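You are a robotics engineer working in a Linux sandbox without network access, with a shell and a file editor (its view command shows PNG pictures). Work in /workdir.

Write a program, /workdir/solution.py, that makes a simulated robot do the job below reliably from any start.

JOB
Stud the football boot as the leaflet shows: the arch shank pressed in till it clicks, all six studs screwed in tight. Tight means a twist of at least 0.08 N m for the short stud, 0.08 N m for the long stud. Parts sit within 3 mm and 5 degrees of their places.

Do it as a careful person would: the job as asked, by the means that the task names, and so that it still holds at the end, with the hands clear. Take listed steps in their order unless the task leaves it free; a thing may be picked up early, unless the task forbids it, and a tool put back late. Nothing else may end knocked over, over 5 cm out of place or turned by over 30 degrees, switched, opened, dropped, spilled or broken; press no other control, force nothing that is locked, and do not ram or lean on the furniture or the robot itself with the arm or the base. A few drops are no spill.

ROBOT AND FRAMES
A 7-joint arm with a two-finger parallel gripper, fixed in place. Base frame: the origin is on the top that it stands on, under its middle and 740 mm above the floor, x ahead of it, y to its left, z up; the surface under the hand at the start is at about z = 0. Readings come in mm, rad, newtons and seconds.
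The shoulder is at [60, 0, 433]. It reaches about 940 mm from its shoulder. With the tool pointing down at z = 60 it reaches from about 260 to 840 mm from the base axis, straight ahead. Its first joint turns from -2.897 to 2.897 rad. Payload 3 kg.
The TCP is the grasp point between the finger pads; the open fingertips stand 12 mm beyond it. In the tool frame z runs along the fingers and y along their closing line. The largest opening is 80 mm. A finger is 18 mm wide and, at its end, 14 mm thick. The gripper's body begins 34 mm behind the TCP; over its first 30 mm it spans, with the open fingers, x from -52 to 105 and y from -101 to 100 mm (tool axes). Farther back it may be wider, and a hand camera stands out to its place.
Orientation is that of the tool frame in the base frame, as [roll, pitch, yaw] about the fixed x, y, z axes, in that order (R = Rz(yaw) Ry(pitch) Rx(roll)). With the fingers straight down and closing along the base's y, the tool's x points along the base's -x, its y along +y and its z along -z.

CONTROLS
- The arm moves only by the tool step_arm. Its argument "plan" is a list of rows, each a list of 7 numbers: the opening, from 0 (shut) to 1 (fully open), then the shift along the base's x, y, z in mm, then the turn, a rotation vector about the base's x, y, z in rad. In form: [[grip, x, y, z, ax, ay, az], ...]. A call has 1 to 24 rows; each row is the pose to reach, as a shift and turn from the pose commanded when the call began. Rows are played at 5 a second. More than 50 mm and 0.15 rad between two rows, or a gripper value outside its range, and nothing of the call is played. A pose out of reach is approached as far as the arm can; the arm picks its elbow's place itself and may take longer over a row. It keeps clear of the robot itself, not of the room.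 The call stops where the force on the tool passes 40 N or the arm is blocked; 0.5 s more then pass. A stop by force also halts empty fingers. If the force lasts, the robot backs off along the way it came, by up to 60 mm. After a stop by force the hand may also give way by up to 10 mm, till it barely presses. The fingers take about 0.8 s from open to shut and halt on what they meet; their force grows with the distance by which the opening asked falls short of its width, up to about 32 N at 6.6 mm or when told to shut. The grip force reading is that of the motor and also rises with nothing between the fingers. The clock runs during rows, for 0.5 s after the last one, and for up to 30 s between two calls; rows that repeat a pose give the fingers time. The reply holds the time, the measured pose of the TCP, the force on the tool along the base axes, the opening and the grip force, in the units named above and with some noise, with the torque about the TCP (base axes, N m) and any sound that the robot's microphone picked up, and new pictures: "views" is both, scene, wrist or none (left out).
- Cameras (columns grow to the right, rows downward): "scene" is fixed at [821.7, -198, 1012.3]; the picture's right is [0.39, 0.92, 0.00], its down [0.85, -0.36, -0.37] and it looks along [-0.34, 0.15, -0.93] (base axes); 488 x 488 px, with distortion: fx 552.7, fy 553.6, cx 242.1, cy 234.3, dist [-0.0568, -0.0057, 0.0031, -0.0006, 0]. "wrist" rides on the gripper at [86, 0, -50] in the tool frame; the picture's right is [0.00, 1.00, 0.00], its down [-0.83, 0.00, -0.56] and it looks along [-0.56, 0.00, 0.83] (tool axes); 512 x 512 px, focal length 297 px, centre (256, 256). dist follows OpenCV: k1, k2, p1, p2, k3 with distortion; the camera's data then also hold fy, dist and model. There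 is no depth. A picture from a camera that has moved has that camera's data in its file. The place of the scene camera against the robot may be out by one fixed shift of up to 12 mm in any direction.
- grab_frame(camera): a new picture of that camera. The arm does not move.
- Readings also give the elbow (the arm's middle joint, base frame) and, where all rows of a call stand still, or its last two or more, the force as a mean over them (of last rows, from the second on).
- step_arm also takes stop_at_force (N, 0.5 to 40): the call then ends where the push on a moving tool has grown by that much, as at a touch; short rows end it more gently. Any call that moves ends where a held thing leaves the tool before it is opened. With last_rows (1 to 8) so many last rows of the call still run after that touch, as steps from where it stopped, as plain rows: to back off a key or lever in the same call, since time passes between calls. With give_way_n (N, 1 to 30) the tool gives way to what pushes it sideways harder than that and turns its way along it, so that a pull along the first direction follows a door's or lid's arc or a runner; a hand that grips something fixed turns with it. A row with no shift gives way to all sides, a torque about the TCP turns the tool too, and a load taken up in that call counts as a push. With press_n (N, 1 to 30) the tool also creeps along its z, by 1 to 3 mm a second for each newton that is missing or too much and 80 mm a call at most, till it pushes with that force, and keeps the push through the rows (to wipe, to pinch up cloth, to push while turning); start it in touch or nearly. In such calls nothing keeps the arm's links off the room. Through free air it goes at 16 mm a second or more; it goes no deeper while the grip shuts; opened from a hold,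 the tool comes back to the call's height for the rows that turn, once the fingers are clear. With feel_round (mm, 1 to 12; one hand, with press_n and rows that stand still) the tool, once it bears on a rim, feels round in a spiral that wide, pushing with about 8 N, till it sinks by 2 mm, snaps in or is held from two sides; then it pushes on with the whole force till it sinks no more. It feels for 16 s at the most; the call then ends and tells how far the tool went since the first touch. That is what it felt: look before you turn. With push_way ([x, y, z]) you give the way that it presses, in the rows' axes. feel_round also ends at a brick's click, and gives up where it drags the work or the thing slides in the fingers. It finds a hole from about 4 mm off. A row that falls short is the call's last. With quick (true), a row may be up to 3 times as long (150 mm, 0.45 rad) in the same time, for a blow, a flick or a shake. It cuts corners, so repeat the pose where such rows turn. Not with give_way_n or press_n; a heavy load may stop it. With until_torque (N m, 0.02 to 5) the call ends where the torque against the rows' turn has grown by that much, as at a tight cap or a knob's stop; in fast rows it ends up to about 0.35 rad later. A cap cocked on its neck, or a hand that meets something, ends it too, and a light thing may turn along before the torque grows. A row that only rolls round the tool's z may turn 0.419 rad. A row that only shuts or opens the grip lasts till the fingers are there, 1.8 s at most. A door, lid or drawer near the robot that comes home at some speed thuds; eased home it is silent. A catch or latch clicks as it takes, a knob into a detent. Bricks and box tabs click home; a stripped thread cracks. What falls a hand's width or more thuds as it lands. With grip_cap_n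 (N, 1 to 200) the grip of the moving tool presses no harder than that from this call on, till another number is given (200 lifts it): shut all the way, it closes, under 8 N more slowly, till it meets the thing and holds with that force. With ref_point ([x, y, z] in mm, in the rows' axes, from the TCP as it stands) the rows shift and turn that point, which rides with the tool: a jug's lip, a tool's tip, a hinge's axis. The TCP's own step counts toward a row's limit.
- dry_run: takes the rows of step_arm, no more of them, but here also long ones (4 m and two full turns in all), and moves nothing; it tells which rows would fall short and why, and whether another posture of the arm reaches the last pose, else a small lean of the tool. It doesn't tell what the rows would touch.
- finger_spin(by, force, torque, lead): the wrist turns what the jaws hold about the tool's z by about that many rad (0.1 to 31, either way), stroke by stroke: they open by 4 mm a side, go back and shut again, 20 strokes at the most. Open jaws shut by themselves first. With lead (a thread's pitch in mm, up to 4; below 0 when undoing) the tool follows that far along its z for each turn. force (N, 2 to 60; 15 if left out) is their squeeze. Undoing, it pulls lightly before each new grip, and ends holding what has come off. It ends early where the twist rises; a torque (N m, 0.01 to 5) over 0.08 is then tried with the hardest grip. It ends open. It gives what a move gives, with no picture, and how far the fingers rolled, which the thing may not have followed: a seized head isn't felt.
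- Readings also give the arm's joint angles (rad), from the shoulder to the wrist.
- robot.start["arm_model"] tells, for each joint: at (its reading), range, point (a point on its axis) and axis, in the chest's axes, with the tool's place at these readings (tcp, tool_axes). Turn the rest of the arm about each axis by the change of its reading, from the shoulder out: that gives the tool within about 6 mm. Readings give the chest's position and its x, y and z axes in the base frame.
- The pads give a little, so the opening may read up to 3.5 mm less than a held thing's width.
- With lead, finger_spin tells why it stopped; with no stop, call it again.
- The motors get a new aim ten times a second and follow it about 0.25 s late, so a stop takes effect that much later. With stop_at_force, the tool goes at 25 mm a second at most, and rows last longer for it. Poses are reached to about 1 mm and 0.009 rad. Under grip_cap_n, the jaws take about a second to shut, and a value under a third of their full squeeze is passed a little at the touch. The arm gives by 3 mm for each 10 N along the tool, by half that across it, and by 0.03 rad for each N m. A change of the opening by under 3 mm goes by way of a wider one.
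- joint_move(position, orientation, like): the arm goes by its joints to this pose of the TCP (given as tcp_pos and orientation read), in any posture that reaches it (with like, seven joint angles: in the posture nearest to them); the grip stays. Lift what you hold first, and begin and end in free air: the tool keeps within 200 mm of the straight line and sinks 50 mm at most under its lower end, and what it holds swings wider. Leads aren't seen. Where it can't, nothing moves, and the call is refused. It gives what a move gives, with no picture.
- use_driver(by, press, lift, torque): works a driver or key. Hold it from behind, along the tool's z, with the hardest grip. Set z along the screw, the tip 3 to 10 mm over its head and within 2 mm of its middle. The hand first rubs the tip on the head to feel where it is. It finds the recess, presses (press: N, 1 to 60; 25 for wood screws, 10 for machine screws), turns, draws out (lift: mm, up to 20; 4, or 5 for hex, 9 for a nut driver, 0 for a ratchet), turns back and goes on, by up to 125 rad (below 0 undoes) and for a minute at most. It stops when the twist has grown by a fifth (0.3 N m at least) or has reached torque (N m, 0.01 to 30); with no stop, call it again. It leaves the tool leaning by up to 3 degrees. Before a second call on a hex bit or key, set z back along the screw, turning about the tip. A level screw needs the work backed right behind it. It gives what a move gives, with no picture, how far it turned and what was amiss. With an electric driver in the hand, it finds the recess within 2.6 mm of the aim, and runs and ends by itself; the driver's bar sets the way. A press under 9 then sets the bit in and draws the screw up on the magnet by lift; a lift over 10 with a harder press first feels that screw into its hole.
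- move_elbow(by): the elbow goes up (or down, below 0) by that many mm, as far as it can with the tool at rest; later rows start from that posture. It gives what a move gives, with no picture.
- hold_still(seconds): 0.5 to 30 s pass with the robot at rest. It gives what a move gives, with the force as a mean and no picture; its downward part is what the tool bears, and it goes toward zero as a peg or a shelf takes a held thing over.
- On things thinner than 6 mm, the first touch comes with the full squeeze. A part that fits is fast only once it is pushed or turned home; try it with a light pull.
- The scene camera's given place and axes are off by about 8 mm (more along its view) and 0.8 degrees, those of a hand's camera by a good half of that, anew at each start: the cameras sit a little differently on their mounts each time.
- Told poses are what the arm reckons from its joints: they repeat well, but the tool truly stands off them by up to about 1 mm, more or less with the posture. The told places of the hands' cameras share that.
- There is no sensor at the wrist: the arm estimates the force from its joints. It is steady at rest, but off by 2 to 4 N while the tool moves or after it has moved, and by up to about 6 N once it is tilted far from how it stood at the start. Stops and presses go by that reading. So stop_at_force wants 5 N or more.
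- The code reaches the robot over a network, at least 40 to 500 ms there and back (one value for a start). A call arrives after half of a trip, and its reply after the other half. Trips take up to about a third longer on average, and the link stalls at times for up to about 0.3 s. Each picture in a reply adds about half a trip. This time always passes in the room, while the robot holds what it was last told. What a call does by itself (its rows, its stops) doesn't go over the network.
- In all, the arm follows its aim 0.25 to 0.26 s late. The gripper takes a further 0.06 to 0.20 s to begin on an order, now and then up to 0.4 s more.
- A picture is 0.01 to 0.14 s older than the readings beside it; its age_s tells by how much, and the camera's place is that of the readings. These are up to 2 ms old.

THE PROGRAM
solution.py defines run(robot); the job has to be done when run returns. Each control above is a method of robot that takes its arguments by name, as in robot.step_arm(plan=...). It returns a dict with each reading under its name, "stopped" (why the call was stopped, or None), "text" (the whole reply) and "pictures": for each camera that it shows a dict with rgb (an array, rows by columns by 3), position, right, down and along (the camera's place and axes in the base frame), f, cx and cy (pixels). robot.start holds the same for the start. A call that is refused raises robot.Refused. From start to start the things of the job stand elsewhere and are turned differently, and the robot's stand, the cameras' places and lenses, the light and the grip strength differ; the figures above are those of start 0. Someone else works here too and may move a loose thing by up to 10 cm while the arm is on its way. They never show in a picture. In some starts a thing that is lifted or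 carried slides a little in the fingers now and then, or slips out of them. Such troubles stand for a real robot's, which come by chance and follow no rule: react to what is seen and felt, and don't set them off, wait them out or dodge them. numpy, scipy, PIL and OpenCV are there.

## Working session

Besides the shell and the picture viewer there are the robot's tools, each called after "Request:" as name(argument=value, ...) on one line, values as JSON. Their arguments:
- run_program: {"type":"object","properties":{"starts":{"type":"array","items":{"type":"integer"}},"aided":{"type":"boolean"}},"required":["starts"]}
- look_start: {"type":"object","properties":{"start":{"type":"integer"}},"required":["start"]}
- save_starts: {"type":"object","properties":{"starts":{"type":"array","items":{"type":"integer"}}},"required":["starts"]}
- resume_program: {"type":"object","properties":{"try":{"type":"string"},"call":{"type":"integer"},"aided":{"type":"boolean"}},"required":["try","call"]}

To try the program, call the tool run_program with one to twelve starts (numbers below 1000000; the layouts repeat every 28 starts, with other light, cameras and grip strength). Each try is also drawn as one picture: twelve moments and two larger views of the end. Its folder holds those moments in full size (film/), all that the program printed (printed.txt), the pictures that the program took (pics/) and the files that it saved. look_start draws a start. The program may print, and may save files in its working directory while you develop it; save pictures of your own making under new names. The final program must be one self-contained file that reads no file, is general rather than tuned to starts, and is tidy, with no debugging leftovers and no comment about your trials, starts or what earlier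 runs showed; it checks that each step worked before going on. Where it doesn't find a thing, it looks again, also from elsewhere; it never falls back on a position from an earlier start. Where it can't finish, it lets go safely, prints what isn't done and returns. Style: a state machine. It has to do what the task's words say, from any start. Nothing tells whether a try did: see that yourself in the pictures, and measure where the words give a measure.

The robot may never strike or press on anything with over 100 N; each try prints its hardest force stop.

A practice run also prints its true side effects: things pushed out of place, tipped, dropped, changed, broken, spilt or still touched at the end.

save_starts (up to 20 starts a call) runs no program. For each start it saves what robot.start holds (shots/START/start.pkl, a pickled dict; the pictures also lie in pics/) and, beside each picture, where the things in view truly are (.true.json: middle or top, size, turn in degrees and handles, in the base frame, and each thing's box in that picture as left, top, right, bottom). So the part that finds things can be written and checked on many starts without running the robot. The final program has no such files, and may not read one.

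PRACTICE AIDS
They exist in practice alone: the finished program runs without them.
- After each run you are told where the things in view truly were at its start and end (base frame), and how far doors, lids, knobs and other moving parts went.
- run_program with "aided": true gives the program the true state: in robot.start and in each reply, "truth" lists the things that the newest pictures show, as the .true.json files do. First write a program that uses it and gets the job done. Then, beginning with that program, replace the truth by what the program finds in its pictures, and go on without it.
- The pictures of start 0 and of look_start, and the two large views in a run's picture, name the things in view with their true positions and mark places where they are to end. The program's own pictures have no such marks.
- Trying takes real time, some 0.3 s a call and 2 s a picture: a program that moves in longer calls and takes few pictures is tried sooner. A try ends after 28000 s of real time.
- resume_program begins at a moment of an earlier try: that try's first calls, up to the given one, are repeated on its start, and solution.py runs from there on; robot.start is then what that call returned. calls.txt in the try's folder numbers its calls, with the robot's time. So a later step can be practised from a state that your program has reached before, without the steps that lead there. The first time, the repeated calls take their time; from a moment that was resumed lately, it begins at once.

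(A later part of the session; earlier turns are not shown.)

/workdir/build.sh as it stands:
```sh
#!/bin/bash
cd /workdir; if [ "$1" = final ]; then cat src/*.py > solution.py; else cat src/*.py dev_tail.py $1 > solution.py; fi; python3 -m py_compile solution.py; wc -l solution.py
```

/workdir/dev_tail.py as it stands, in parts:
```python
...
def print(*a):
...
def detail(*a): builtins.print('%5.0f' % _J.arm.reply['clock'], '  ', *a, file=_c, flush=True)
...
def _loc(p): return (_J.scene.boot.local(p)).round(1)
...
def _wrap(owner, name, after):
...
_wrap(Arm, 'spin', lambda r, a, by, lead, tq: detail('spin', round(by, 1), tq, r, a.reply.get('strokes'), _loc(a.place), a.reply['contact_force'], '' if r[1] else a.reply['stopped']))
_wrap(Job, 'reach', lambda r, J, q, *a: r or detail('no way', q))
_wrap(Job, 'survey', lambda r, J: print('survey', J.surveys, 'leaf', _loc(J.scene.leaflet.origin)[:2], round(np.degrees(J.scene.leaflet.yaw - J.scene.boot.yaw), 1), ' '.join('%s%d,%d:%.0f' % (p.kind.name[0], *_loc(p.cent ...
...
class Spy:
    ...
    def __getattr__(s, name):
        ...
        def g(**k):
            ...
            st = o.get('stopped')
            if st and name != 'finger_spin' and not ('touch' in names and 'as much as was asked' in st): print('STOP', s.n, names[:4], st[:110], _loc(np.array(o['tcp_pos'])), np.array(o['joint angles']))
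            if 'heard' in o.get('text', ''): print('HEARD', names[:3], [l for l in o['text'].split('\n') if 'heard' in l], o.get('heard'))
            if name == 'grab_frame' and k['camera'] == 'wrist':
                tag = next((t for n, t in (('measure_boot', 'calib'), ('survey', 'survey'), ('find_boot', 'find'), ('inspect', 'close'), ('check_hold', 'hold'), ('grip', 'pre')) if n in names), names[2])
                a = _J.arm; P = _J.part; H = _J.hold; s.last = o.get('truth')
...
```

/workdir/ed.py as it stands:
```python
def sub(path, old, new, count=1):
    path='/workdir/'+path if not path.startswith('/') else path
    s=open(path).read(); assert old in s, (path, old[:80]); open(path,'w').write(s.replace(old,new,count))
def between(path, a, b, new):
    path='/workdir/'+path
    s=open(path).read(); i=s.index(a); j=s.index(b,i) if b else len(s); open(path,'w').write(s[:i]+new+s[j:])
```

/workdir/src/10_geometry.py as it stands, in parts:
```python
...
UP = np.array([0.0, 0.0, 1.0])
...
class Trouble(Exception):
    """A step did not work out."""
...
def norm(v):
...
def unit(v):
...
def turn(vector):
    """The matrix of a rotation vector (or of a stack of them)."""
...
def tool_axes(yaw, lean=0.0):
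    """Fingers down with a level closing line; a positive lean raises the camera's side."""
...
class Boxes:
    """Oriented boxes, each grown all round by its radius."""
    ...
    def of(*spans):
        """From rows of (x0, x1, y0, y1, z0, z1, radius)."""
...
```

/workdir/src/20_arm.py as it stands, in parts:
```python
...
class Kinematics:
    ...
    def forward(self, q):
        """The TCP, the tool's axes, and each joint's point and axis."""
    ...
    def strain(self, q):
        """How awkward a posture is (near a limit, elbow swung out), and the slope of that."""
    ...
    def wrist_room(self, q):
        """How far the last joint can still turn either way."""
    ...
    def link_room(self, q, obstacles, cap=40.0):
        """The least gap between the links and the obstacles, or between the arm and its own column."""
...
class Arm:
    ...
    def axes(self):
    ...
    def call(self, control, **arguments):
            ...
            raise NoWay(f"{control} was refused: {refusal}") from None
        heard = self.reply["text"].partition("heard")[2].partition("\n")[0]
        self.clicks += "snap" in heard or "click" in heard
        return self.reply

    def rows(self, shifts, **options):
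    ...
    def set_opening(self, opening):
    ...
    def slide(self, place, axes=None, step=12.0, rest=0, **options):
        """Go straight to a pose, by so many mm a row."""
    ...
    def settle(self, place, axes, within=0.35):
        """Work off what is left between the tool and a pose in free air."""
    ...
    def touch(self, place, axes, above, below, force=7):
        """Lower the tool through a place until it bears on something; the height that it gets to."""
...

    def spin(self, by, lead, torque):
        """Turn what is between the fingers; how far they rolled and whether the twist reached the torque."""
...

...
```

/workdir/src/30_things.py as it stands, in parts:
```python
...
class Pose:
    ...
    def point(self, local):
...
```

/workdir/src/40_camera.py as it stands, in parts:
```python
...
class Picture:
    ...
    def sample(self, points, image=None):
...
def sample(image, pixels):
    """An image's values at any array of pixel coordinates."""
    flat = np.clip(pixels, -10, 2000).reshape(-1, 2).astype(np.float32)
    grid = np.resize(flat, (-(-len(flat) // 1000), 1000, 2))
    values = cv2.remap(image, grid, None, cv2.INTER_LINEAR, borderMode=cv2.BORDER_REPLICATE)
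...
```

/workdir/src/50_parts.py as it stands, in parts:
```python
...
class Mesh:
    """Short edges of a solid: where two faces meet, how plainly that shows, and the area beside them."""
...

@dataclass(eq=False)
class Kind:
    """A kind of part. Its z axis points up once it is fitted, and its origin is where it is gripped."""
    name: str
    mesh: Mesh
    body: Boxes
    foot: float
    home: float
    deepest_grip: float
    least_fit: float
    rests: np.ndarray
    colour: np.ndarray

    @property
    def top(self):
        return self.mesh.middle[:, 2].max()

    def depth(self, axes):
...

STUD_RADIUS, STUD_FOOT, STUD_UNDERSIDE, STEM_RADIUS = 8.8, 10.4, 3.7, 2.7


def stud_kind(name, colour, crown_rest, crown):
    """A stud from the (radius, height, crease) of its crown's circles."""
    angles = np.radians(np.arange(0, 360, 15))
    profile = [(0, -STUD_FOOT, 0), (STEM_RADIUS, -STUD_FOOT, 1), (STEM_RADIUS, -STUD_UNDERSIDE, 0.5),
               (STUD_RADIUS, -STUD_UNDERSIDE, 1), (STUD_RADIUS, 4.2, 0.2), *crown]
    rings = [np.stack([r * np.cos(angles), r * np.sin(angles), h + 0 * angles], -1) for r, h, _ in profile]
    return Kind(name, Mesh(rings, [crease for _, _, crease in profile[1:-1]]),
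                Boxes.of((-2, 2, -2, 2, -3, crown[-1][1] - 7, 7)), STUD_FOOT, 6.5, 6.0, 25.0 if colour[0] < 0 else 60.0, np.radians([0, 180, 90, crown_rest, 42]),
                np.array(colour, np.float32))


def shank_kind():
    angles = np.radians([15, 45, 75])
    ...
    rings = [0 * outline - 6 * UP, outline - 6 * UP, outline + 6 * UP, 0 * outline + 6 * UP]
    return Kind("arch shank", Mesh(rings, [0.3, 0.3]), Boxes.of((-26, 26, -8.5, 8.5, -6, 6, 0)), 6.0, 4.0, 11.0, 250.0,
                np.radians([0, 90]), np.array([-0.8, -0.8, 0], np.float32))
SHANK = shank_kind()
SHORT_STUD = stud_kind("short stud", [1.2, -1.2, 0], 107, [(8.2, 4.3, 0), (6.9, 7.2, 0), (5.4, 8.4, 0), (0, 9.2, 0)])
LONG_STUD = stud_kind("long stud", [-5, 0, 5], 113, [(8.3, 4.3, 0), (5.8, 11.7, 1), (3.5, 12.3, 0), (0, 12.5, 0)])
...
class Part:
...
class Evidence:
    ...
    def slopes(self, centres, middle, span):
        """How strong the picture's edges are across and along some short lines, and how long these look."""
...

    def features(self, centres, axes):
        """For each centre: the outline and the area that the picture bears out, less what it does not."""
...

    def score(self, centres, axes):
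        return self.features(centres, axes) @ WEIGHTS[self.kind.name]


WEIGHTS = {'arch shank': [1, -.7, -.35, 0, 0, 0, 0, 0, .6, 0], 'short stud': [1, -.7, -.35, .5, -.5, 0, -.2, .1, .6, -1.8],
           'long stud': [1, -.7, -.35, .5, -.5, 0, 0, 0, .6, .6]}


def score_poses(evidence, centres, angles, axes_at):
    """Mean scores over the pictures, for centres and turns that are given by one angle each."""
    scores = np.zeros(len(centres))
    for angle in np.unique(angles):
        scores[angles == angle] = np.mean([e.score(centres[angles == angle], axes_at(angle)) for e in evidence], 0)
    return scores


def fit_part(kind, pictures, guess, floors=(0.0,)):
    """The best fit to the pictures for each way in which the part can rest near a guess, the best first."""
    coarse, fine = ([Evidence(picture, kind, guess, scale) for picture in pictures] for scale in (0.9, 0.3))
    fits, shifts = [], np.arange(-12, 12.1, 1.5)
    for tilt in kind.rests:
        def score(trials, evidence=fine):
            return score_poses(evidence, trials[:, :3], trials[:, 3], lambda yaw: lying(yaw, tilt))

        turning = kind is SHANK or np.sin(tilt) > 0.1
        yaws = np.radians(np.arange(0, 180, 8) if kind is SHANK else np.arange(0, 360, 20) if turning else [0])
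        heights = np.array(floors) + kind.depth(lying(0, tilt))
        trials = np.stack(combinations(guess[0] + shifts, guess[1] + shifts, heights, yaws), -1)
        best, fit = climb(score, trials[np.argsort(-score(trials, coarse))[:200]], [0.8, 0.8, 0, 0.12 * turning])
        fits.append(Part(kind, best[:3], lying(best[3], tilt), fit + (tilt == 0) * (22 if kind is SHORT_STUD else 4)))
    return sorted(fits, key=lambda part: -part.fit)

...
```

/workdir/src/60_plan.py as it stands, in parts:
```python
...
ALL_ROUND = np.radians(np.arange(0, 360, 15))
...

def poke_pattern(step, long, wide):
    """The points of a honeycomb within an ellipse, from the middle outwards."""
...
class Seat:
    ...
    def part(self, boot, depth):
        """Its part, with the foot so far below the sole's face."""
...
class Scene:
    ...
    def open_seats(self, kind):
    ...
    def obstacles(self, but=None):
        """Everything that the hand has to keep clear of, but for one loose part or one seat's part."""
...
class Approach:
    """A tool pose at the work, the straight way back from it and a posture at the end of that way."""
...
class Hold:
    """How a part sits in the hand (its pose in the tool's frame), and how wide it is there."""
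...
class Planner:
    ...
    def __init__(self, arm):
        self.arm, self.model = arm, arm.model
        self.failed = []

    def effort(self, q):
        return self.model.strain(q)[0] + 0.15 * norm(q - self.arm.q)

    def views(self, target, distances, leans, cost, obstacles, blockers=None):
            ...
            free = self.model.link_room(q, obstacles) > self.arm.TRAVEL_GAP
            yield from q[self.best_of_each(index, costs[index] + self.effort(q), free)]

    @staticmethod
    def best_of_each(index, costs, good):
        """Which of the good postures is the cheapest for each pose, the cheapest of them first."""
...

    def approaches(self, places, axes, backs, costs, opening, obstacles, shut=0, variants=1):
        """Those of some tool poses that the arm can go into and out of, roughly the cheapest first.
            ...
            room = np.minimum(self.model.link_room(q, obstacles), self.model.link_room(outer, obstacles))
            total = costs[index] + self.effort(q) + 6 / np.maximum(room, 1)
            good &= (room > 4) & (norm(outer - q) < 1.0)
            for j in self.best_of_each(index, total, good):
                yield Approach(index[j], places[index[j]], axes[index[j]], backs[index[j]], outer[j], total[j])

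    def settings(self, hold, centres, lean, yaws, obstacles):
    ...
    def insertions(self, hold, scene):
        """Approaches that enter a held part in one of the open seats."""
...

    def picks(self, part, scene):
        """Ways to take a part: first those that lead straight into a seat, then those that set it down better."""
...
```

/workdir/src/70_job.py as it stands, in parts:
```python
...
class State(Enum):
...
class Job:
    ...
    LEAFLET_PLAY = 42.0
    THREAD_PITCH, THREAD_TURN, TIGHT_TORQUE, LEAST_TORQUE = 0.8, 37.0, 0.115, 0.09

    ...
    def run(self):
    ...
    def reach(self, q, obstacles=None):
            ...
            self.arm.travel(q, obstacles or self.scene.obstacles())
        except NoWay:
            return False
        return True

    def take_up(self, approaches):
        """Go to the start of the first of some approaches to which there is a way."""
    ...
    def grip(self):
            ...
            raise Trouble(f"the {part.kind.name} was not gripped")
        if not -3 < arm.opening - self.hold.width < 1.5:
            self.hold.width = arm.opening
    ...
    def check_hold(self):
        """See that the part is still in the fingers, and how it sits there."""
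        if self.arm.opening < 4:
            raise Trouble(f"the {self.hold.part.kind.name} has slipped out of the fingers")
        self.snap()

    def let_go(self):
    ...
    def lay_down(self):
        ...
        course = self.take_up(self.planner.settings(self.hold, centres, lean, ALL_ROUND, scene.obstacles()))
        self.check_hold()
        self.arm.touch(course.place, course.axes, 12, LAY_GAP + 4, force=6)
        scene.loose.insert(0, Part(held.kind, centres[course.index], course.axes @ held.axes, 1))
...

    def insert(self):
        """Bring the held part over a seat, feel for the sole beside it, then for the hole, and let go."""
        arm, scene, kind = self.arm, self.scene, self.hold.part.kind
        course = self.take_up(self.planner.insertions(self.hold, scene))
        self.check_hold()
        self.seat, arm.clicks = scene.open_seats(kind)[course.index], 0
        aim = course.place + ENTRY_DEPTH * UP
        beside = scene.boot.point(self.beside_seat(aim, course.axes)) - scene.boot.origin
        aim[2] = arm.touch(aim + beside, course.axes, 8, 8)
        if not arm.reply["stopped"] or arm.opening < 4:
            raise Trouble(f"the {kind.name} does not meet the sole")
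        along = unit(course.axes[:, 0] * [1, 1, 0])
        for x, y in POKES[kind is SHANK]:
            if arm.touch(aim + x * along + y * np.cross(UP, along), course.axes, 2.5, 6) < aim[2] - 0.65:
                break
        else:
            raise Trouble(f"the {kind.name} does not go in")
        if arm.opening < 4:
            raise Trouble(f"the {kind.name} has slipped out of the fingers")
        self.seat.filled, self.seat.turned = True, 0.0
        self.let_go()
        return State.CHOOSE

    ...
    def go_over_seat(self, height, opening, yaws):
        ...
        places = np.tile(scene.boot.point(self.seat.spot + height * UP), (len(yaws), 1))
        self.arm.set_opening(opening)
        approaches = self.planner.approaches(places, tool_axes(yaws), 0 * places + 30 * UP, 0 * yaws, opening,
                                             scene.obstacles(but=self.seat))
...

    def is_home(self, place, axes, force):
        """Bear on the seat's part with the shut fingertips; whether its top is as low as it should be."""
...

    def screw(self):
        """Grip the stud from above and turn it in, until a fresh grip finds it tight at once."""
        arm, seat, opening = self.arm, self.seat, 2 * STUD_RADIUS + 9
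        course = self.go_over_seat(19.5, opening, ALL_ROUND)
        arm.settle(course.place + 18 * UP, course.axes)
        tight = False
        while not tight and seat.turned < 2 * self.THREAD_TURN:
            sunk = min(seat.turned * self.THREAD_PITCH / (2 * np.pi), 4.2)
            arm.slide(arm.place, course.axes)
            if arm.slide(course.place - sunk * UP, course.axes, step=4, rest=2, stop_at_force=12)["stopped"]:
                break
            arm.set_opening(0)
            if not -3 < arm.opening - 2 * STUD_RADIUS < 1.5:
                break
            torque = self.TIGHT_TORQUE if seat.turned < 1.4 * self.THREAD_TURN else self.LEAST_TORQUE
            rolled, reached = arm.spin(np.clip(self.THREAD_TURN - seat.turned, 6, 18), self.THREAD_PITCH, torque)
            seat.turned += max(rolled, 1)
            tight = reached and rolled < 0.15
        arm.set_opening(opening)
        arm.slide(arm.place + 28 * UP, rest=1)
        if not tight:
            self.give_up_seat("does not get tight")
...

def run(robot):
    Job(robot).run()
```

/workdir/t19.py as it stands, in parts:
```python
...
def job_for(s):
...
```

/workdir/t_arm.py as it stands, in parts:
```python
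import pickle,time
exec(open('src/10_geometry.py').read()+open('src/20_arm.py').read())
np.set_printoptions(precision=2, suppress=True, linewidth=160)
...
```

```bash
cd /workdir && export OMP_NUM_THREADS=1 && cat > t23.py <<'E'
from t19 import *
J=job_for(115); m=J.arm.model
print(m.low,m.high, J.scene.boot)
for k in (SHORT_STUD,LONG_STUD,SHANK):
  h=Hold(Part(k,np.array([0,0,k.deepest_grip]),tool_axes(0.0).T),17)
  for a in islice(J.planner.insertions(h,J.scene),8): print(k.name,a.index,a.q,round(a.cost,2),m.link_room(a.q[None],J.scene.obstacles()))
for q in ([-0.89,0.35,0.65,2.65,1.74,-0.41,0.4],[0.19,0.31,-0.5,2.64,-1.35,-0.33,-1.75],[-0.68,0.34,0.78,2.56,2.51,-0.41,1.45],[0.12,0.48,0.07,2.4,-1.64,-0.04,-1.46],[-0.47,0.42,0.87,2.92,-0.83,0.49,-2.4],[-1.4,-1.21,0.27,2.11,0.41,1.81,1.38]):
  q=np.array([q]); p,R,pts,_=m.forward(q); print(q,p,R[0,:,2],pts[0,4],m.link_room(q,J.scene.obstacles()))
E
python3 t23.py; grep -n "pick lean\|^ *[0-9]*   in" runs/020_start115/notes.txt | head -30
```

```text
[-2.82 -1.69 -2.82  0.14 -2.82 -0.54 -3.61] [2.82 1.69 2.82 2.92 2.82 2.4  2.04] Pose(origin=array([386.24, -17.92, 128.06]), yaw=np.float64(3.9278230168243766))
short stud 0 [ 1.23  0.14 -1.23  2.9   0.59  0.24  2.04] 1.19 [40.]
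short stud 0 [ 1.4   0.31 -1.31  2.85  0.98  0.37  2.03] 1.45 [40.]
short stud 0 [-1.61  0.17  1.26  2.89 -0.7   0.26 -3.61] 1.47 [40.]
short stud 0 [-0.72  0.42  0.7   2.42  2.53 -0.47  1.02] 1.7 [40.]
short stud 0 [-0.72  0.42  0.7   2.42  2.53 -0.47  1.28] 1.71 [40.]
short stud 0 [-0.72  0.42  0.7   2.42  2.53 -0.47  1.54] 1.73 [40.]
short stud 0 [-1.78  0.4   1.34  2.83 -1.1   0.44 -3.59] 1.8 [33.06]
short stud 0 [ 0.39  0.42 -0.7   2.42 -2.53 -0.47 -2.66] 1.83 [40.]
long stud 0 [0.06 0.15 0.   2.73 0.   0.27 0.06] 0.57 [40.]
long stud 0 [ 0.06  0.15  0.    2.73  0.    0.27 -0.2 ] 0.57 [40.]
long stud 0 [0.06 0.15 0.   2.73 0.   0.27 0.32] 0.57 [40.]
long stud 0 [ 0.06  0.15  0.    2.73  0.    0.27 -0.47] 0.58 [40.]
long stud 0 [0.06 0.15 0.   2.73 0.   0.27 0.58] 0.59 [40.]
long stud 0 [-0.25  0.15  0.27  2.72 -0.15  0.27 -0.62] 0.6 [40.]
long stud 0 [ 0.37  0.15 -0.27  2.72  0.16  0.27  0.73] 0.6 [40.]
long stud 0 [-0.25  0.15  0.27  2.72 -0.15  0.27 -0.88] 0.62 [40.]
arch shank 0 [-0.61  0.06  0.57  2.88 -0.16  0.21 -0.67] 0.88 [40.]
arch shank 0 [ 1.15  0.12 -1.03  2.87  0.46  0.24  2.04] 1.05 [40.]
[[-0.89  0.35  0.65  2.65  1.74 -0.41  0.4 ]] [[ 351.89 -193.65  169.44]] [ 0.07 -0.22 -0.97] [380.15 -72.03 356.44] [40.]
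[[ 0.19  0.31 -0.5   2.64 -1.35 -0.33 -1.75]] [[476.87  -8.1  184.8 ]] [ 0.32  0.09 -0.94] [ 375.   -105.41  360.09] [40.]
[[-0.68  0.34  0.78  2.56  2.51 -0.41  1.45]] [[349.79 -17.67 178.36]] [-0. -0. -1.] [419.62  36.68 385.09] [40.]
[[ 0.12  0.48  0.07  2.4  -1.64 -0.04 -1.46]] [[478.06 184.29 131.11]] [ 0.24  0.12 -0.96] [451.02  75.24 325.91] [40.]
[[-0.47  0.42  0.87  2.92 -0.83  0.49 -2.4 ]] [[216.68 152.82 114.6 ]] [-0.32 -0.19 -0.93] [260.82 109.81 330.89] [23.49]
[[-1.4  -1.21  0.27  2.11  0.41  1.81  1.38]] [[265.45 -91.48 753.26]] [ 0.25 -0.3  -0.92] [175.5   42.82 909.6 ] [29.8]
3:  107   pick lean 12 up 12 [ 0. -0. 11.] 33.0 
5:  141   in [-27.2    0.95] clicks 0
9:  200   pick lean -4 up -4 [0. 0. 6.] 34.0 
11:  242   in [26. 27.] clicks 0
16:  813   pick lean -12 up -12 [ 0. -0.  6.] 34.0 
18:  849   in [73.15 21.05] clicks 0
21: 1098   pick lean 0 up 0 [ 0. -0.  6.] 34.0 
26: 1163   pick lean 0 up 0 [ 0. -0.  6.] 34.0 
28: 1223   in [ 26.  -26.2] clicks 0
31: 1694   pick lean -24 up -24 [-7. -0. 10.] 78.0 LAY -24
40: 1813   pick lean -32 up 148 [ 0.  -0.   8.5] 34.0 LAY 48
44: 1876   pick lean 28 up -62 [ 2.  -0.   9.5] 34.0 
46: 1915   in [ 73.15 -24.2 ] clicks 0
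49: 2161   pick lean -8 up -8 [ 0. -0.  6.] 34.0 
55: 2285   pick lean 0 up 0 [ 0. -0.  6.] 34.0 
62: 2387   pick lean 0 up 0 [ 0. -0.  6.] 34.0 
68: 2469   pick lean 0 up 0 [ 0. -0.  6.] 34.0 
77: 2652   pick lean 12 up 12 [ 0. -0.  6.] 34.0 
84: 2717   pick lean 20 up -22 [ 0.  -0.   7.5] 34.0 
91: 2775   pick lean 24 up -66 [ 2. -0.  9.] 34.0 
120: 3364   pick lean 32 up -16 [ 7.   -1.03 13.5 ] 39.0 LAY 32
```

```bash
cd /workdir && cp -r src tmp/src_021 && cat > tmp/e30.py <<'E'
import sys; sys.path.insert(0,'/workdir')
from ed import *
# arm
sub('src/20_arm.py','''        heard = self.reply["text"].partition("heard")[2].partition("\\n")[0]
''','''        heard = str(self.reply.get("heard"))
''')
sub('src/20_arm.py','''    def spin(self, by''','''    def play(self):
        """How far the tool follows a small push from side to side, along the fingers' closing line."""
        side, ends = self.axes[:, 1], []
        for shift in (2.5, -5, 2.5):
            self.rows([np.append(shift * side, np.zeros(3))] * 2)
            ends.append(self.place @ side)
        return ends[0] - ends[1]

    def feel_for_hole(self):
        self.rows(np.zeros((4, 6)), press_n=8, feel_round=5, push_way=[0, 0, -1])

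    def spin(self, by''')
sub('src/40_camera.py','(-(-len(flat) // 1000), 1000, 2)','(len(flat) // 1000 + 1, 1000, 2)')
# parts
between('src/50_parts.py','@dataclass(eq=False)\nclass Kind','    @property\n    def top','''@dataclass(eq=False)
class Kind:
    """A kind of part. Its z axis points up once it is fitted, and its origin is where it is gripped."""
    name: str
    mesh: Mesh
    body: Boxes
    rests: np.ndarray       # the tilts at which it can lie
    colour: np.ndarray      # how its colour differs from the bench's
    least_fit: float        # the score from which it counts as seen
    upright_bonus: float    # by how much a tilted fit has to beat the upright one
    foot: float             # how far it reaches below its origin
    home: float             # how deep its foot goes into the sole
    deepest_grip: float     # how near to the TCP its origin may be held
    play: float             # the most that it moves sideways in its seat
    pitch: float = 0.0

''')
between('src/50_parts.py','STUD_RADIUS, STUD_FOOT','def shank_kind','''STUD_RADIUS, STUD_FOOT, STUD_UNDERSIDE, STEM_RADIUS = 8.8, 10.4, 3.7, 2.7


def stud_kind(name, crown, crown_rest, colour, **traits):
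    """A stud from the (radius, height, crease) of its crown's circles, and the tilt at which it lies on that."""
    angles = np.radians(np.arange(0, 360, 15))
    profile = [(0, -STUD_FOOT, 0), (STEM_RADIUS, -STUD_FOOT, 1), (STEM_RADIUS, -STUD_UNDERSIDE, 0.5),
               (STUD_RADIUS, -STUD_UNDERSIDE, 1), (STUD_RADIUS, 4.2, 0.2), *crown]
    rings = [np.stack([r * np.cos(angles), r * np.sin(angles), h + 0 * angles], -1) for r, h, _ in profile]
    return Kind(name, Mesh(rings, [crease for _, _, crease in profile[1:-1]]),
                Boxes.of((-2, 2, -2, 2, -3, crown[-1][1] - 7, 7)), np.radians([0, 180, 90, crown_rest, 42]),
                np.array(colour, np.float32), foot=STUD_FOOT, home=6.5, deepest_grip=6.0, play=1.0, **traits)


''')
between('src/50_parts.py','    return Kind("arch shank"','@dataclass(eq=False)\nclass Part','''    return Kind("arch shank", Mesh(rings, [0.3, 0.3]), Boxes.of((-26, 26, -8.5, 8.5, -6, 6, 0)), np.radians([0, 90]),
                np.array([-0.8, -0.8, 0], np.float32), least_fit=250, upright_bonus=4,
                foot=6.0, home=4.0, deepest_grip=11.0, play=3.0)


SHANK = shank_kind()
SHORT_STUD = stud_kind("short stud", [(8.2, 4.3, 0), (6.9, 7.2, 0), (5.4, 8.4, 0), (0, 9.2, 0)], 107, [1.2, -1.2, 0],
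                       least_fit=60, upright_bonus=26, pitch=0.8)
LONG_STUD = stud_kind("long stud", [(8.3, 4.3, 0), (5.8, 11.7, 1), (3.5, 12.3, 0), (0, 12.5, 0)], 113, [-5, 0, 5],
                      least_fit=25, upright_bonus=4, pitch=1.0)


''')
between('src/50_parts.py','    def features(self','def score_poses','''    def score(self, centres, axes):
        """For each centre: the outline, knurling and colour that the picture bears out, less what it does not."""
        kind, mesh = self.kind, self.kind.mesh
        to_eye = unit((self.picture.eye - centres.mean(0)) @ axes - mesh.middle)
        facing = np.sum(mesh.faces * to_eye[:, None], -1)
        height, middle, span = mesh.middle[:, 2], mesh.middle @ axes.T, mesh.span @ axes.T
        stem = (norm(mesh.middle[:, :2]) < STEM_RADIUS + 0.01) & (height < 0) & (kind is not SHANK)
        passing = mesh.middle + to_eye * (-STUD_UNDERSIDE - height[:, None]) / np.maximum(to_eye[:, 2:], 1e-3)
        seen = ~(stem & (to_eye[:, 2] > 0) & (norm(passing[:, :2]) < STUD_RADIUS))
        weight = seen * np.where(facing.min(1) > 0, mesh.crease, facing.max(1) > 0)
        area = seen * mesh.area * np.maximum(facing[:, 0], 0)

        across, along, length = self.slopes(centres, middle[weight > 0], span[weight > 0])
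        score = (across - 0.7 * along - 0.35) * length @ weight[weight > 0]
        knurled = (area > 0) & (facing[:, 0] > 0.4) & (np.abs(height) < 4) & (np.abs(mesh.faces[:, 0, 2]) < 0.1)
        if kind is not SHANK:
            across, along, _ = self.slopes(centres, middle[knurled], span[knurled])
            score += 0.5 * (across - along) @ area[knurled]
        if kind is SHORT_STUD:
            plain = (area > 0) & (facing[:, 0] > 0.5) & ~knurled & ~stem & (np.abs(height - 4.25) > 0.3)
            across, along, _ = self.slopes(centres, middle[plain], span[plain])
            score += (0.1 - 0.2 * np.maximum(across, along)) @ area[plain]
        if kind is LONG_STUD:
            skyward = (2 * facing[:, :1] * mesh.faces[:, 0] - to_eye) @ axes[2]
            area = area * np.clip(0.5 + 3 * skyward, 0, 1)
        tint = self.picture.sample(centres[:, None] + middle[area > 0], self.tint)
        on_stem = np.maximum(tint, 0) * (-3 if kind is SHORT_STUD else 1)
        return score + 0.6 * np.where(stem[area > 0], on_stem, tint) @ area[area > 0]


''')
sub('src/50_parts.py','fit + (tilt == 0) * (22 if kind is SHORT_STUD else 4)','fit + kind.upright_bonus * (tilt == 0)')
# plan
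between('src/60_plan.py','def poke_pattern','@dataclass(eq=False)\nclass Seat','')
sub('src/60_plan.py','''        self.failed = []

    def effort(self, q):
        return self.model.strain(q)[0] + 0.15 * norm(q - self.arm.q)
''','''        self.failed, self.unreached = [], []

    def effort(self, q):
        shunned = sum(3 * np.exp(-(norm((q - other)[:, :6]) / 0.6) ** 2) for other in self.unreached[-12:])
        return self.model.strain(q)[0] + 0.15 * norm(q - self.arm.q) + shunned

    def cheapest_first(self, q, costs, good):
        """The indices and costs of the good postures that differ, each time the cheapest that is left."""
        while good.any():
            totals = np.where(good, costs + self.effort(q), np.inf)
            best = totals.argmin()
            yield best, totals[best]
            good = good & (norm(q - q[best]) > 0.15)
''')
sub('src/60_plan.py','''            yield from q[self.best_of_each(index, costs[index] + self.effort(q), free)]
''','''            yield from (q[j] for j, _ in self.cheapest_first(q, costs[index], free))
''')
between('src/60_plan.py','    @staticmethod\n    def best_of_each','    def approaches','')
sub('src/60_plan.py','''            total = costs[index] + self.effort(q) + 6 / np.maximum(room, 1)
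            good &= (room > 4) & (norm(outer - q) < 1.0)
            for j in self.best_of_each(index, total, good):
                yield Approach(index[j], places[index[j]], axes[index[j]], backs[index[j]], outer[j], total[j])
''','''            good &= (room > 4) & (norm(outer - q) < 1.0)
            for j, cost in self.cheapest_first(q, costs[index] + 6 / np.maximum(room, 1), good):
                yield Approach(index[j], places[index[j]], axes[index[j]], backs[index[j]], outer[j], cost)
''')
sub('src/60_plan.py','''    def picks(self''','''    def over_seat(self, seat, height, opening, yaws, scene):
        """Approaches of the upright tool to a height over a seat, first those with room for the wrist to turn."""
        places = np.tile(scene.boot.point(seat.spot + height * UP), (len(yaws), 1))
        for room in (1.8, 0):
            yield from (approach for approach in self.approaches(
                places, tool_axes(yaws), 0 * places + 30 * UP, 0 * yaws, opening, scene.obstacles(but=seat))
                if self.model.wrist_room(approach.q) >= room)

    def picks(self''')
# job
sub('src/70_job.py','THREAD_PITCH, THREAD_TURN, TIGHT_TORQUE, LEAST_TORQUE = 0.8, 37.0, 0.115, 0.09','THREAD_TURN, TIGHT_TORQUE, LEAST_TORQUE = 37.0, 0.115, 0.09')
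sub('src/70_job.py','''        except NoWay:
            return False''','''        except NoWay:
            self.planner.unreached.append(q)
            return False''')
sub('src/70_job.py','''        if not -3 < arm.opening - self.hold.width < 1.5:''','''        self.check_hold()
        if not -3 < arm.opening - self.hold.width < 1.5:''')
sub('src/70_job.py','''        """See that the part is still in the fingers, and how it sits there."""''','''        """See that the part is still in the fingers."""''')
sub('src/70_job.py','''fingers")
        self.snap()
''','''fingers")
''')
between('src/70_job.py','    def insert(self)','    def is_home','''    def insert(self):
        """Lower the held part into a seat, feeling round for it if need be, and let go once it is held there."""
        arm, kind = self.arm, self.hold.part.kind
        course = self.take_up(self.planner.insertions(self.hold, self.scene))
        self.check_hold()
        self.seat, arm.clicks = self.scene.open_seats(kind)[course.index], 0
        arm.touch(course.place, course.axes, 11, 7)
        self.check_hold()
        if arm.play() > kind.play:
            arm.feel_for_hole()
            if arm.play() > kind.play and not arm.slide(arm.place + 15 * UP, step=1.5, stop_at_force=10)["stopped"]:
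                raise Trouble(f"the {kind.name} does not go in")
        self.check_hold()
        self.seat.filled, self.seat.turned = True, 0.0
        self.let_go()
        return State.CHOOSE

    def go_over_seat(self, height, opening, yaws):
        self.arm.set_opening(opening)
        return self.take_up(self.planner.over_seat(self.seat, height, opening, yaws, self.scene))

''')
between('src/70_job.py','    def screw(self)','        arm.set_opening(opening)\n        arm.slide(arm.place + 28','''    def screw(self):
        """Grip the stud from above and turn it in, until fresh grips find it tight."""
        arm, seat, opening = self.arm, self.seat, 2 * STUD_RADIUS + 9
        course = self.go_over_seat(15, opening, ALL_ROUND)
        arm.settle(course.place + 24 * UP, course.axes)
        tight, times_reached = False, 0
        while not tight and seat.turned < 2 * self.THREAD_TURN:
            to_go = max(self.THREAD_TURN - seat.turned, 0)
            place = course.place + to_go * seat.kind.pitch / (2 * np.pi) * UP
            arm.slide(arm.place, course.axes)
            if arm.slide(place, course.axes, step=4, rest=2, stop_at_force=12)["stopped"]:
                break
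            arm.set_opening(0)
            if not -3 < arm.opening - 2 * STUD_RADIUS < 1.5:
                break
            torque = self.TIGHT_TORQUE if seat.turned < 1.4 * self.THREAD_TURN else self.LEAST_TORQUE
            rolled, reached = arm.spin(np.clip(to_go, 6, 19), seat.kind.pitch, torque)
            seat.turned += max(rolled, 1)
            times_reached += reached and seat.turned > self.THREAD_TURN
            tight = reached and rolled < 0.45 or times_reached == 3
''')
# dev tail
sub('dev_tail.py',"_wrap(Job, 'reach'","_wrap(Arm, 'play', lambda r, a: detail('play %.1f' % r, _loc(a.place)))\n_wrap(Arm, 'feel_for_hole', lambda r, a: print('  FELT', _loc(a.place), a.reply['stopped'][17:60]))\n_wrap(Job, 'check_hold', lambda r, J: J.arm.place[2] > 40 and J.course is not J.pick.approach and norm(J.arm.place - J.course.place) > 20 and J.snap())\n_wrap(Job, 'reach'")
sub('dev_tail.py',"if st and name != 'finger_spin' and not","if st and name != 'finger_spin' and 'feel_for_hole' not in names and not")
sub('dev_tail.py',"('check_hold', 'hold'), ('grip', 'pre')","('insert', 'hold'), ('lay_down', 'hold'), ('grip', 'pre')")
sub('dev_tail.py',"def run(robot):\n    global _J\n","Job.MOST_TROUBLES = 7\ndef run(robot):\n    global _J\n")
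E
python3 tmp/e30.py && ./build.sh && cat t18.py | head -50; grep -n "heard" runs/021_start114/notes.txt | head -3
```

```text
1680 solution.py
from crops import *
from t8 import overlay,tilt,KIND
def groups(kind,pat='*'):
    for f in sorted(glob.glob('tmp/groups/%s.pkl'%pat)):
        for g in pickle.load(open(f,'rb')):
            if kind in g['kind']:
                g['P']=[Picture(p,g['mount'],finger_boxes(w).grown(4).placed(o,R)) for p,w,o,R in g.pop('pics')]
                g['k']=KIND[g['kind']]; g['floors']=(0,7) if g['truth'] and g['truth']['centre'][2]>14 else (0,)
                yield g
def middle(p): return p.centre+p.axes[:,2]*{SHANK:0,SHORT_STUD:-0.6,LONG_STUD:1.0}[p.kind]
if __name__=='__main__':
  ims=[];lab=[];S=[];E=[]
  for g in groups(sys.argv[1]):
    t=g['truth']; Ps=g['P'][:int(sys.argv[2])]
    if len(Ps)<2: continue
    F=fit_part(g['k'],Ps,g['guess'],g['floors']); p=F[0]; txt=' '.join('%.0f:%.0f'%(tilt(p),p.fit) for p in F)
    if not t: S.append(round(p.fit)); continue
    e=middle(p)-t['centre']; ok=abs(tilt(p)-t['tilt'])<10 and norm(e)<2.5
    if ok: E.append([*e,p.fit,p.fit-F[1].fit])
    if not ok or t['tilt']>5:
        print(g['run'],'t',t['tilt'],'OK ' if ok else 'BAD',e.round(1),txt)
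        for P in Ps: ims.append(overlay(P,p,32 if g['k'] is SHANK else 16,130)); lab.append('%s t%d'%(g['run'][-3:],t['tilt']))
  E=np.array(E); print(len(E),'ok; err sd',E[:,:3].std(0),'max',np.abs(E[:,:3]).max(0),'fit',np.percentile(E[:,3],[0,5,50]),'margin',np.percentile(E[:,4],[0,5,20,50])); print('absent',sorted(S)[::-1][:8])
  if ims: mont(ims,9,'tmp/%s.png'%sys.argv[1],1,lab)
58:  472 HEARD ['_insert', 'run', 'run'] ['heard: snap'] snap
59:  482   felt 9.9s depth 4.10 [-0.81 -0.46] [1.0, -2.5, 1.4] 16.1 stopped in row 4: it sank and bears again, or is held from two sides; the commanded pose is now the measured one ['mean force', "joints allow a turn about the tool's z of", 'the tool went since the first touch', 'heard', 'stopped in row 4']
```

```bash
cd /workdir && export OMP_NUM_THREADS=1 && (timeout 400 python3 t18.py short 3 | tail -12 | cut -c1-200 & timeout 400 python3 t19.py 0 3 7 11 | cut -c1-200; wait)
```

```text
   noway sweeps 34.0 [ 0.9   0.67 -0.4   2.9   1.29  0.38  2.04] 5.34 [5.11]
3 sh t0 [ 167. -142.] r172 lean -28 LAY -28 off [-7.   0.  10.5] w18 op34 gap 4 try1 legs9 35s
11 sh t0 [114.   1.] r624 lean -28 ins -28 off [-4. -0. 10.] w18 op34 gap 4 try0 legs1 3s
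11 sh t0 [40. 90.] r609 PUSH 24 [-31.  82. 139.] 13s -> lean -4 ins -4 off [-2. -0.  6.] w17 op33 gap 4 try0 legs3 3s
014_start113 t 180 OK  [ 0.3  0.6 -0.3] 180:103 0:69 42:62 90:59 107:44
014_start114 t 90 OK  [ 0.3  0.4 -0.2] 90:173 107:149 42:129 0:89 180:51
014_start119 t 0 BAD [ 2.7 -0.6 -0.2] 0:148 42:121 107:110 90:107 180:85
015_start126 t 180 OK  [-0.5  0.1 -0.3] 180:104 90:63 0:61 42:60 107:58
015_start128 t 90 OK  [ 1.  -1.6 -0.2] 90:105 0:99 42:93 107:88 180:27
015_start130 t 180 OK  [-0.8 -0.5 -0.3] 180:123 90:98 107:89 0:88 42:86
120 ok; err sd [0.69 0.7  0.02] max [2.   1.95 0.33] fit [102.63 130.07 157.27] margin [ 5.72 11.87 25.23 42.45]
absent [-54, -59, -61]
```

Request:
run_program(starts=[140,141,142,144,145,146,147,148,149,150,151,152], aided=true)

```text
start 140: the program ran to its end; ended at 1391 s after 547 calls; force stops 2, the hardest at 40 N; side effects: none; picture: runs/022_start140/film.png
truly, at the start (base frame, mm): arch shank middle [313.0, -53.0, 6.0], turned -146.0 degrees; short stud middle [848.0, 127.0, 10.0], turned 32.0 degrees; short stud middle [673.0, 142.0, 10.0], turned -156.0 degrees; short stud middle [862.0, 75.0, 10.0], turned 132.0 degrees; short stud middle [549.0, 126.0, 10.0], turned 105.0 degrees; long stud middle [270.0, -129.0, 11.0], turned -33.0 degrees; long stud middle [368.0, 165.0, 11.0], turned 110.0 degrees; leaflet middle [416.0, 319.0, 133.0], turned 3.0 degrees
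truly, at the end (base frame, mm): arch shank middle [463.0, 36.0, 130.0], turned -180.0 degrees; short stud middle [563.0, 11.0, 131.0], turned 76.0 degrees; short stud middle [516.0, 9.0, 131.0], turned -160.0 degrees; short stud middle [563.0, 56.0, 131.0], turned 105.0 degrees; short stud middle [516.0, 62.0, 131.0], turned 105.0 degrees; long stud middle [270.0, -129.0, 11.0], turned -33.0 degrees; long stud middle [368.0, 165.0, 11.0], turned 110.0 degrees; leaflet middle [416.0, 319.0, 133.0], turned 3.0 degrees

start 141: the program did not end by itself; ended at 41 s after 29 calls; force stops 0; side effects: none; picture: runs/022_start141/film.png
truly, at the start (base frame, mm): arch shank middle [277.0, 296.0, 6.0], turned 90.0 degrees; short stud middle [693.0, 450.0, 10.0], turned -83.0 degrees; short stud middle [533.0, 390.0, 10.0], turned 44.0 degrees; short stud middle [792.0, 263.0, 10.0], turned 41.0 degrees; short stud middle [664.0, 209.0, 10.0], turned -52.0 degrees; long stud middle [389.0, 175.0, 11.0], turned 129.0 degrees; long stud middle [521.0, 179.0, 11.0], turned -124.0 degrees; leaflet middle [440.0, 546.0, 133.0], turned 2.0 degrees; long oak holder middle [689.0, 393.0, 7.0], turned -2.0 degrees
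truly, at the end (base frame, mm): arch shank middle [277.0, 296.0, 6.0], turned 90.0 degrees; short stud middle [693.0, 450.0, 10.0], turned -83.0 degrees; short stud middle [533.0, 390.0, 10.0], turned 44.0 degrees; short stud middle [792.0, 263.0, 10.0], turned 41.0 degrees; short stud middle [664.0, 209.0, 10.0], turned -52.0 degrees; long stud middle [389.0, 175.0, 11.0], turned 129.0 degrees; long stud middle [521.0, 179.0, 11.0], turned -124.0 degrees; leaflet middle [440.0, 546.0, 133.0], turned 2.0 degrees; short oak holder middle [190.0, 325.0, 7.0], turned 0.0 degrees; long oak holder middle [689.0, 393.0, 7.0], turned -2.0 degrees

start 142: the program ran to its end; ended at 1723 s after 710 calls; force stops 4, the hardest at 46 N; side effects: pressed on boot bench sign with the arm or base; picture: runs/022_start142/film.png
truly, at the start (base frame, mm): arch shank middle [60.0, -296.0, 6.0], turned 7.0 degrees; short stud middle [251.0, -273.0, 10.0], turned -129.0 degrees; short stud middle [348.0, -448.0, 10.0], turned -141.0 degrees; short stud middle [302.0, -335.0, 9.0], turned 20.0 degrees; short stud middle [316.0, -722.0, 10.0], turned -11.0 degrees; long stud middle [69.0, -387.0, 11.0], turned -93.0 degrees; long stud middle [144.0, -525.0, 11.0], turned -155.0 degrees
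truly, at the end (base frame, mm): arch shank middle [212.0, -373.0, 130.0], turned -45.0 degrees; short stud middle [342.0, -314.0, 10.0], turned -33.0 degrees; short stud middle [267.0, -392.0, 134.0], turned -147.0 degrees; short stud middle [230.0, -429.0, 131.0], turned 137.0 degrees; short stud middle [296.0, -429.0, 131.0], turned -177.0 degrees; long stud middle [69.0, -387.0, 11.0], turned -93.0 degrees; long stud middle [144.0, -525.0, 11.0], turned -155.0 degrees

start 144: the program ran to its end; ended at 1936 s after 562 calls; force stops 1, the hardest at 40 N; side effects: none; picture: runs/022_start144/film.png
truly, at the start (base frame, mm): arch shank middle [285.0, -117.0, 6.0], turned -119.0 degrees; short stud middle [386.0, -211.0, 10.0], turned -123.0 degrees; short stud middle [458.0, -274.0, 10.0], turned -169.0 degrees; short stud middle [739.0, -459.0, 10.0], turned -55.0 degrees; short stud middle [638.0, -392.0, 10.0], turned 84.0 degrees; long stud middle [419.0, 25.0, 11.0], turned -169.0 degrees; long stud middle [622.0, -130.0, 11.0], turned 129.0 degrees; leaflet middle [687.0, 21.0, 133.0], turned -48.0 degrees
truly, at the end (base frame, mm): arch shank middle [459.0, -125.0, 131.0], turned -46.0 degrees; short stud middle [477.0, -182.0, 131.0], turned -96.0 degrees; short stud middle [544.0, -182.0, 131.0], turned -165.0 degrees; short stud middle [512.0, -213.0, 131.0], turned -31.0 degrees; short stud middle [515.0, -144.0, 131.0], turned 111.0 degrees; long stud middle [407.0, -104.0, 133.0], turned 154.0 degrees; long stud middle [437.0, -75.0, 133.0], turned 119.0 degrees; leaflet middle [687.0, 21.0, 133.0], turned -48.0 degrees

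start 145: the program ran to its end; ended at 1914 s after 490 calls; force stops 0; side effects: none; picture: runs/022_start145/film.png
truly, at the start (base frame, mm): arch shank middle [321.0, 371.0, 6.0], turned 158.0 degrees; short stud middle [749.0, 70.0, 10.0], turned -92.0 degrees; short stud middle [679.0, 131.0, 10.0], turned 143.0 degrees; short stud middle [511.0, 143.0, 10.0], turned -78.0 degrees; short stud middle [493.0, 91.0, 10.0], turned -115.0 degrees; long stud middle [248.0, 114.0, 11.0], turned 3.0 degrees; long stud middle [203.0, 346.0, 11.0], turned 145.0 degrees; short oak holder middle [240.0, 275.0, 7.0], turned 0.0 degrees; leaflet middle [597.0, 448.0, 133.0], turned 7.0 degrees
truly, at the end (base frame, mm): arch shank middle [463.0, 236.0, 130.0], turned 180.0 degrees; short stud middle [516.0, 209.0, 131.0], turned -135.0 degrees; short stud middle [563.0, 256.0, 131.0], turned 170.0 degrees; short stud middle [516.0, 262.0, 131.0], turned -78.0 degrees; short stud middle [563.0, 211.0, 131.0], turned -82.0 degrees; long stud middle [412.0, 214.0, 133.0], turned 148.0 degrees; long stud middle [412.0, 256.0, 133.0], turned 124.0 degrees; short oak holder middle [240.0, 275.0, 7.0], turned 0.0 degrees; leaflet middle [597.0, 448.0, 133.0], turned 7.0 degrees

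start 146: the program ran to its end; ended at 1815 s after 478 calls; force stops 2, the hardest at 47 N; side effects: boot front0 is still touched; boot front2 is still touched; picture: runs/022_start146/film.png
truly, at the start (base frame, mm): arch shank middle [239.0, 260.0, 6.0], turned 2.0 degrees; short stud middle [226.0, 424.0, 10.0], turned -58.0 degrees; short stud middle [341.0, 505.0, 10.0], turned -60.0 degrees; short stud middle [102.0, 562.0, 10.0], turned -136.0 degrees; short stud middle [266.0, 510.0, 10.0], turned 168.0 degrees; long stud middle [60.0, 534.0, 11.0], turned -65.0 degrees; long stud middle [197.0, 372.0, 11.0], turned -31.0 degrees
truly, at the end (base frame, mm): arch shank middle [161.0, 494.0, 130.0], turned 45.0 degrees; short stud middle [217.0, 579.0, 134.0], turned 20.0 degrees; short stud middle [180.0, 550.0, 131.0], turned -44.0 degrees; short stud middle [218.0, 576.0, 153.0], turned 162.0 degrees; short stud middle [266.0, 510.0, 10.0], turned 168.0 degrees; long stud middle [60.0, 534.0, 11.0], turned -65.0 degrees; long oak holder middle [371.0, 703.0, 7.0], turned 45.0 degrees; leaflet middle [-90.0, 636.0, 133.0], turned 47.0 degrees; short oak holder middle [-25.0, 364.0, 7.0], turned 45.0 degrees

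start 147: the program ran to its end; ended at 1498 s after 531 calls; force stops 3, the hardest at 40 N; side effects: none; picture: runs/022_start147/film.png
truly, at the start (base frame, mm): arch shank middle [485.0, -10.0, 6.0], turned 75.0 degrees; short stud middle [334.0, 134.0, 10.0], turned -43.0 degrees; short stud middle [767.0, 258.0, 10.0], turned 119.0 degrees; short stud middle [693.0, 215.0, 10.0], turned -155.0 degrees; short stud middle [693.0, -1.0, 10.0], turned -173.0 degrees; long stud middle [539.0, 203.0, 11.0], turned -125.0 degrees; long stud middle [625.0, 187.0, 11.0], turned 23.0 degrees; leaflet middle [403.0, 347.0, 133.0], turned -1.0 degrees; short oak holder middle [240.0, 175.0, 7.0], turned 0.0 degrees; long oak holder middle [760.0, 135.0, 7.0], turned 0.0 degrees
truly, at the end (base frame, mm): arch shank middle [463.0, 136.0, 130.0], turned 0.0 degrees; short stud middle [527.0, 204.0, 9.0], turned 98.0 degrees; short stud middle [563.0, 156.0, 131.0], turned 168.0 degrees; short stud middle [516.0, 109.0, 131.0], turned 147.0 degrees; short stud middle [516.0, 162.0, 131.0], turned -164.0 degrees; long stud middle [547.0, 206.0, 10.0], turned -92.0 degrees; long stud middle [625.0, 187.0, 11.0], turned 23.0 degrees; leaflet middle [403.0, 347.0, 133.0], turned -1.0 degrees; short oak holder middle [240.0, 175.0, 7.0], turned 0.0 degrees; long oak holder middle [760.0, 135.0, 7.0], turned 0.0 degrees

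start 148: the program ran to its end; ended at 1114 s after 531 calls; force stops 3, the hardest at 40 N; side effects: pressed on wally+ with the arm or base; picture: runs/022_start148/film.png
truly, at the start (base frame, mm): arch shank middle [303.0, -289.0, 6.0], turned 21.0 degrees; short stud middle [576.0, -22.0, 10.0], turned -30.0 degrees; short stud middle [480.0, -21.0, 10.0], turned 69.0 degrees; short stud middle [526.0, -245.0, 10.0], turned 138.0 degrees; short stud middle [885.0, -83.0, 10.0], turned -173.0 degrees; long stud middle [309.0, -57.0, 11.0], turned 61.0 degrees; long stud middle [408.0, -261.0, 11.0], turned 79.0 degrees; long oak holder middle [710.0, -115.0, 7.0], turned 0.0 degrees; leaflet middle [457.0, 161.0, 133.0], turned -1.0 degrees
truly, at the end (base frame, mm): arch shank middle [413.0, -114.0, 130.0], turned 0.0 degrees; short stud middle [466.0, -88.0, 134.0], turned -1.0 degrees; short stud middle [480.0, -21.0, 10.0], turned 69.0 degrees; short stud middle [526.0, -245.0, 10.0], turned 138.0 degrees; short stud middle [404.0, 28.0, 9.0], turned 97.0 degrees; long stud middle [309.0, -57.0, 11.0], turned 61.0 degrees; long stud middle [408.0, -261.0, 11.0], turned 79.0 degrees; long oak holder middle [710.0, -115.0, 7.0], turned 0.0 degrees; leaflet middle [457.0, 161.0, 133.0], turned -1.0 degrees

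start 149: the program ran to its end; ended at 1865 s after 562 calls; force stops 0; side effects: none; picture: runs/022_start149/film.png
truly, at the start (base frame, mm): arch shank middle [286.0, 2.0, 6.0], turned 10.0 degrees; short stud middle [553.0, -71.0, 10.0], turned 42.0 degrees; short stud middle [733.0, -304.0, 10.0], turned -65.0 degrees; short stud middle [636.0, -144.0, 10.0], turned -146.0 degrees; short stud middle [565.0, -328.0, 10.0], turned -163.0 degrees; long stud middle [363.0, -164.0, 11.0], turned 94.0 degrees; long stud middle [458.0, 147.0, 11.0], turned -178.0 degrees; short oak holder middle [329.0, 60.0, 7.0], turned -45.0 degrees
truly, at the end (base frame, mm): arch shank middle [459.0, -125.0, 130.0], turned -45.0 degrees; short stud middle [515.0, -144.0, 131.0], turned 23.0 degrees; short stud middle [477.0, -182.0, 131.0], turned -34.0 degrees; short stud middle [544.0, -182.0, 131.0], turned -25.0 degrees; short stud middle [512.0, -213.0, 131.0], turned 122.0 degrees; long stud middle [407.0, -104.0, 133.0], turned -117.0 degrees; long stud middle [437.0, -75.0, 133.0], turned -98.0 degrees; short oak holder middle [329.0, 60.0, 7.0], turned -45.0 degrees

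start 150: the program ran to its end; ended at 1947 s after 772 calls; force stops 1, the hardest at 40 N; side effects: boot front2 is still touched; picture: runs/022_start150/film.png
truly, at the start (base frame, mm): arch shank middle [8.0, -252.0, 6.0], turned -121.0 degrees; short stud middle [213.0, -678.0, 10.0], turned 13.0 degrees; short stud middle [30.0, -560.0, 10.0], turned -116.0 degrees; short stud middle [283.0, -672.0, 10.0], turned 63.0 degrees; short stud middle [19.0, -761.0, 10.0], turned 67.0 degrees; long stud middle [208.0, -135.0, 11.0], turned 132.0 degrees; long stud middle [191.0, -640.0, 11.0], turned -170.0 degrees; short oak holder middle [175.0, -240.0, 7.0], turned -90.0 degrees
truly, at the end (base frame, mm): arch shank middle [136.0, -463.0, 130.0], turned 90.0 degrees; short stud middle [162.0, -516.0, 132.0], turned 73.0 degrees; short stud middle [156.0, -563.0, 131.0], turned 32.0 degrees; short stud middle [164.0, -513.0, 151.0], turned 5.0 degrees; short stud middle [109.0, -516.0, 131.0], turned 23.0 degrees; long stud middle [208.0, -135.0, 11.0], turned 132.0 degrees; long stud middle [191.0, -640.0, 11.0], turned -170.0 degrees; leaflet middle [402.0, -400.0, 133.0], turned -82.0 degrees; long oak holder middle [135.0, -760.0, 7.0], turned -90.0 degrees; short oak holder middle [175.0, -240.0, 7.0], turned -90.0 degrees

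start 151: the program ran to its end; ended at 1918 s after 547 calls; force stops 0; side effects: none; picture: runs/022_start151/film.png
truly, at the start (base frame, mm): arch shank middle [79.0, 338.0, 6.0], turned 141.0 degrees; short stud middle [554.0, 286.0, 17.0], turned -27.0 degrees; short stud middle [603.0, 222.0, 10.0], turned 16.0 degrees; short stud middle [480.0, 375.0, 10.0], turned 53.0 degrees; short stud middle [575.0, 380.0, 10.0], turned 169.0 degrees; long stud middle [485.0, 155.0, 11.0], turned 63.0 degrees; long stud middle [300.0, 134.0, 11.0], turned 83.0 degrees; short oak holder middle [190.0, 325.0, 7.0], turned 0.0 degrees
truly, at the end (base frame, mm): arch shank middle [414.0, 286.0, 130.0], turned -1.0 degrees; short stud middle [513.0, 306.0, 131.0], turned 7.0 degrees; short stud middle [466.0, 312.0, 131.0], turned 41.0 degrees; short stud middle [513.0, 261.0, 131.0], turned 59.0 degrees; short stud middle [466.0, 259.0, 131.0], turned 130.0 degrees; long stud middle [362.0, 264.0, 133.0], turned 91.0 degrees; long stud middle [362.0, 306.0, 133.0], turned 5.0 degrees; short oak holder middle [190.0, 325.0, 7.0], turned 0.0 degrees

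start 152: the program ran to its end; ended at 2187 s after 627 calls; force stops 1, the hardest at 40 N; side effects: none; picture: runs/022_start152/film.png
truly, at the start (base frame, mm): arch shank middle [269.0, 309.0, 6.0], turned 107.0 degrees; short stud middle [516.0, 46.0, 10.0], turned 179.0 degrees; short stud middle [577.0, 358.0, 10.0], turned -81.0 degrees; short stud middle [535.0, 194.0, 10.0], turned -80.0 degrees; short stud middle [811.0, 221.0, 10.0], turned -88.0 degrees; long stud middle [321.0, 130.0, 11.0], turned 133.0 degrees; long stud middle [384.0, 347.0, 11.0], turned -146.0 degrees; leaflet middle [383.0, 518.0, 133.0], turned 3.0 degrees; short oak holder middle [140.0, 275.0, 7.0], turned 0.0 degrees
truly, at the end (base frame, mm): arch shank middle [363.0, 236.0, 131.0], turned -1.0 degrees; short stud middle [463.0, 256.0, 131.0], turned -145.0 degrees; short stud middle [416.0, 262.0, 131.0], turned 156.0 degrees; short stud middle [463.0, 211.0, 131.0], turned -64.0 degrees; short stud middle [416.0, 209.0, 131.0], turned -32.0 degrees; long stud middle [312.0, 256.0, 133.0], turned -143.0 degrees; long stud middle [312.0, 214.0, 133.0], turned -173.0 degrees; leaflet middle [383.0, 518.0, 133.0], turned 3.0 degrees; short oak holder middle [140.0, 275.0, 7.0], turned 0.0 degrees
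```

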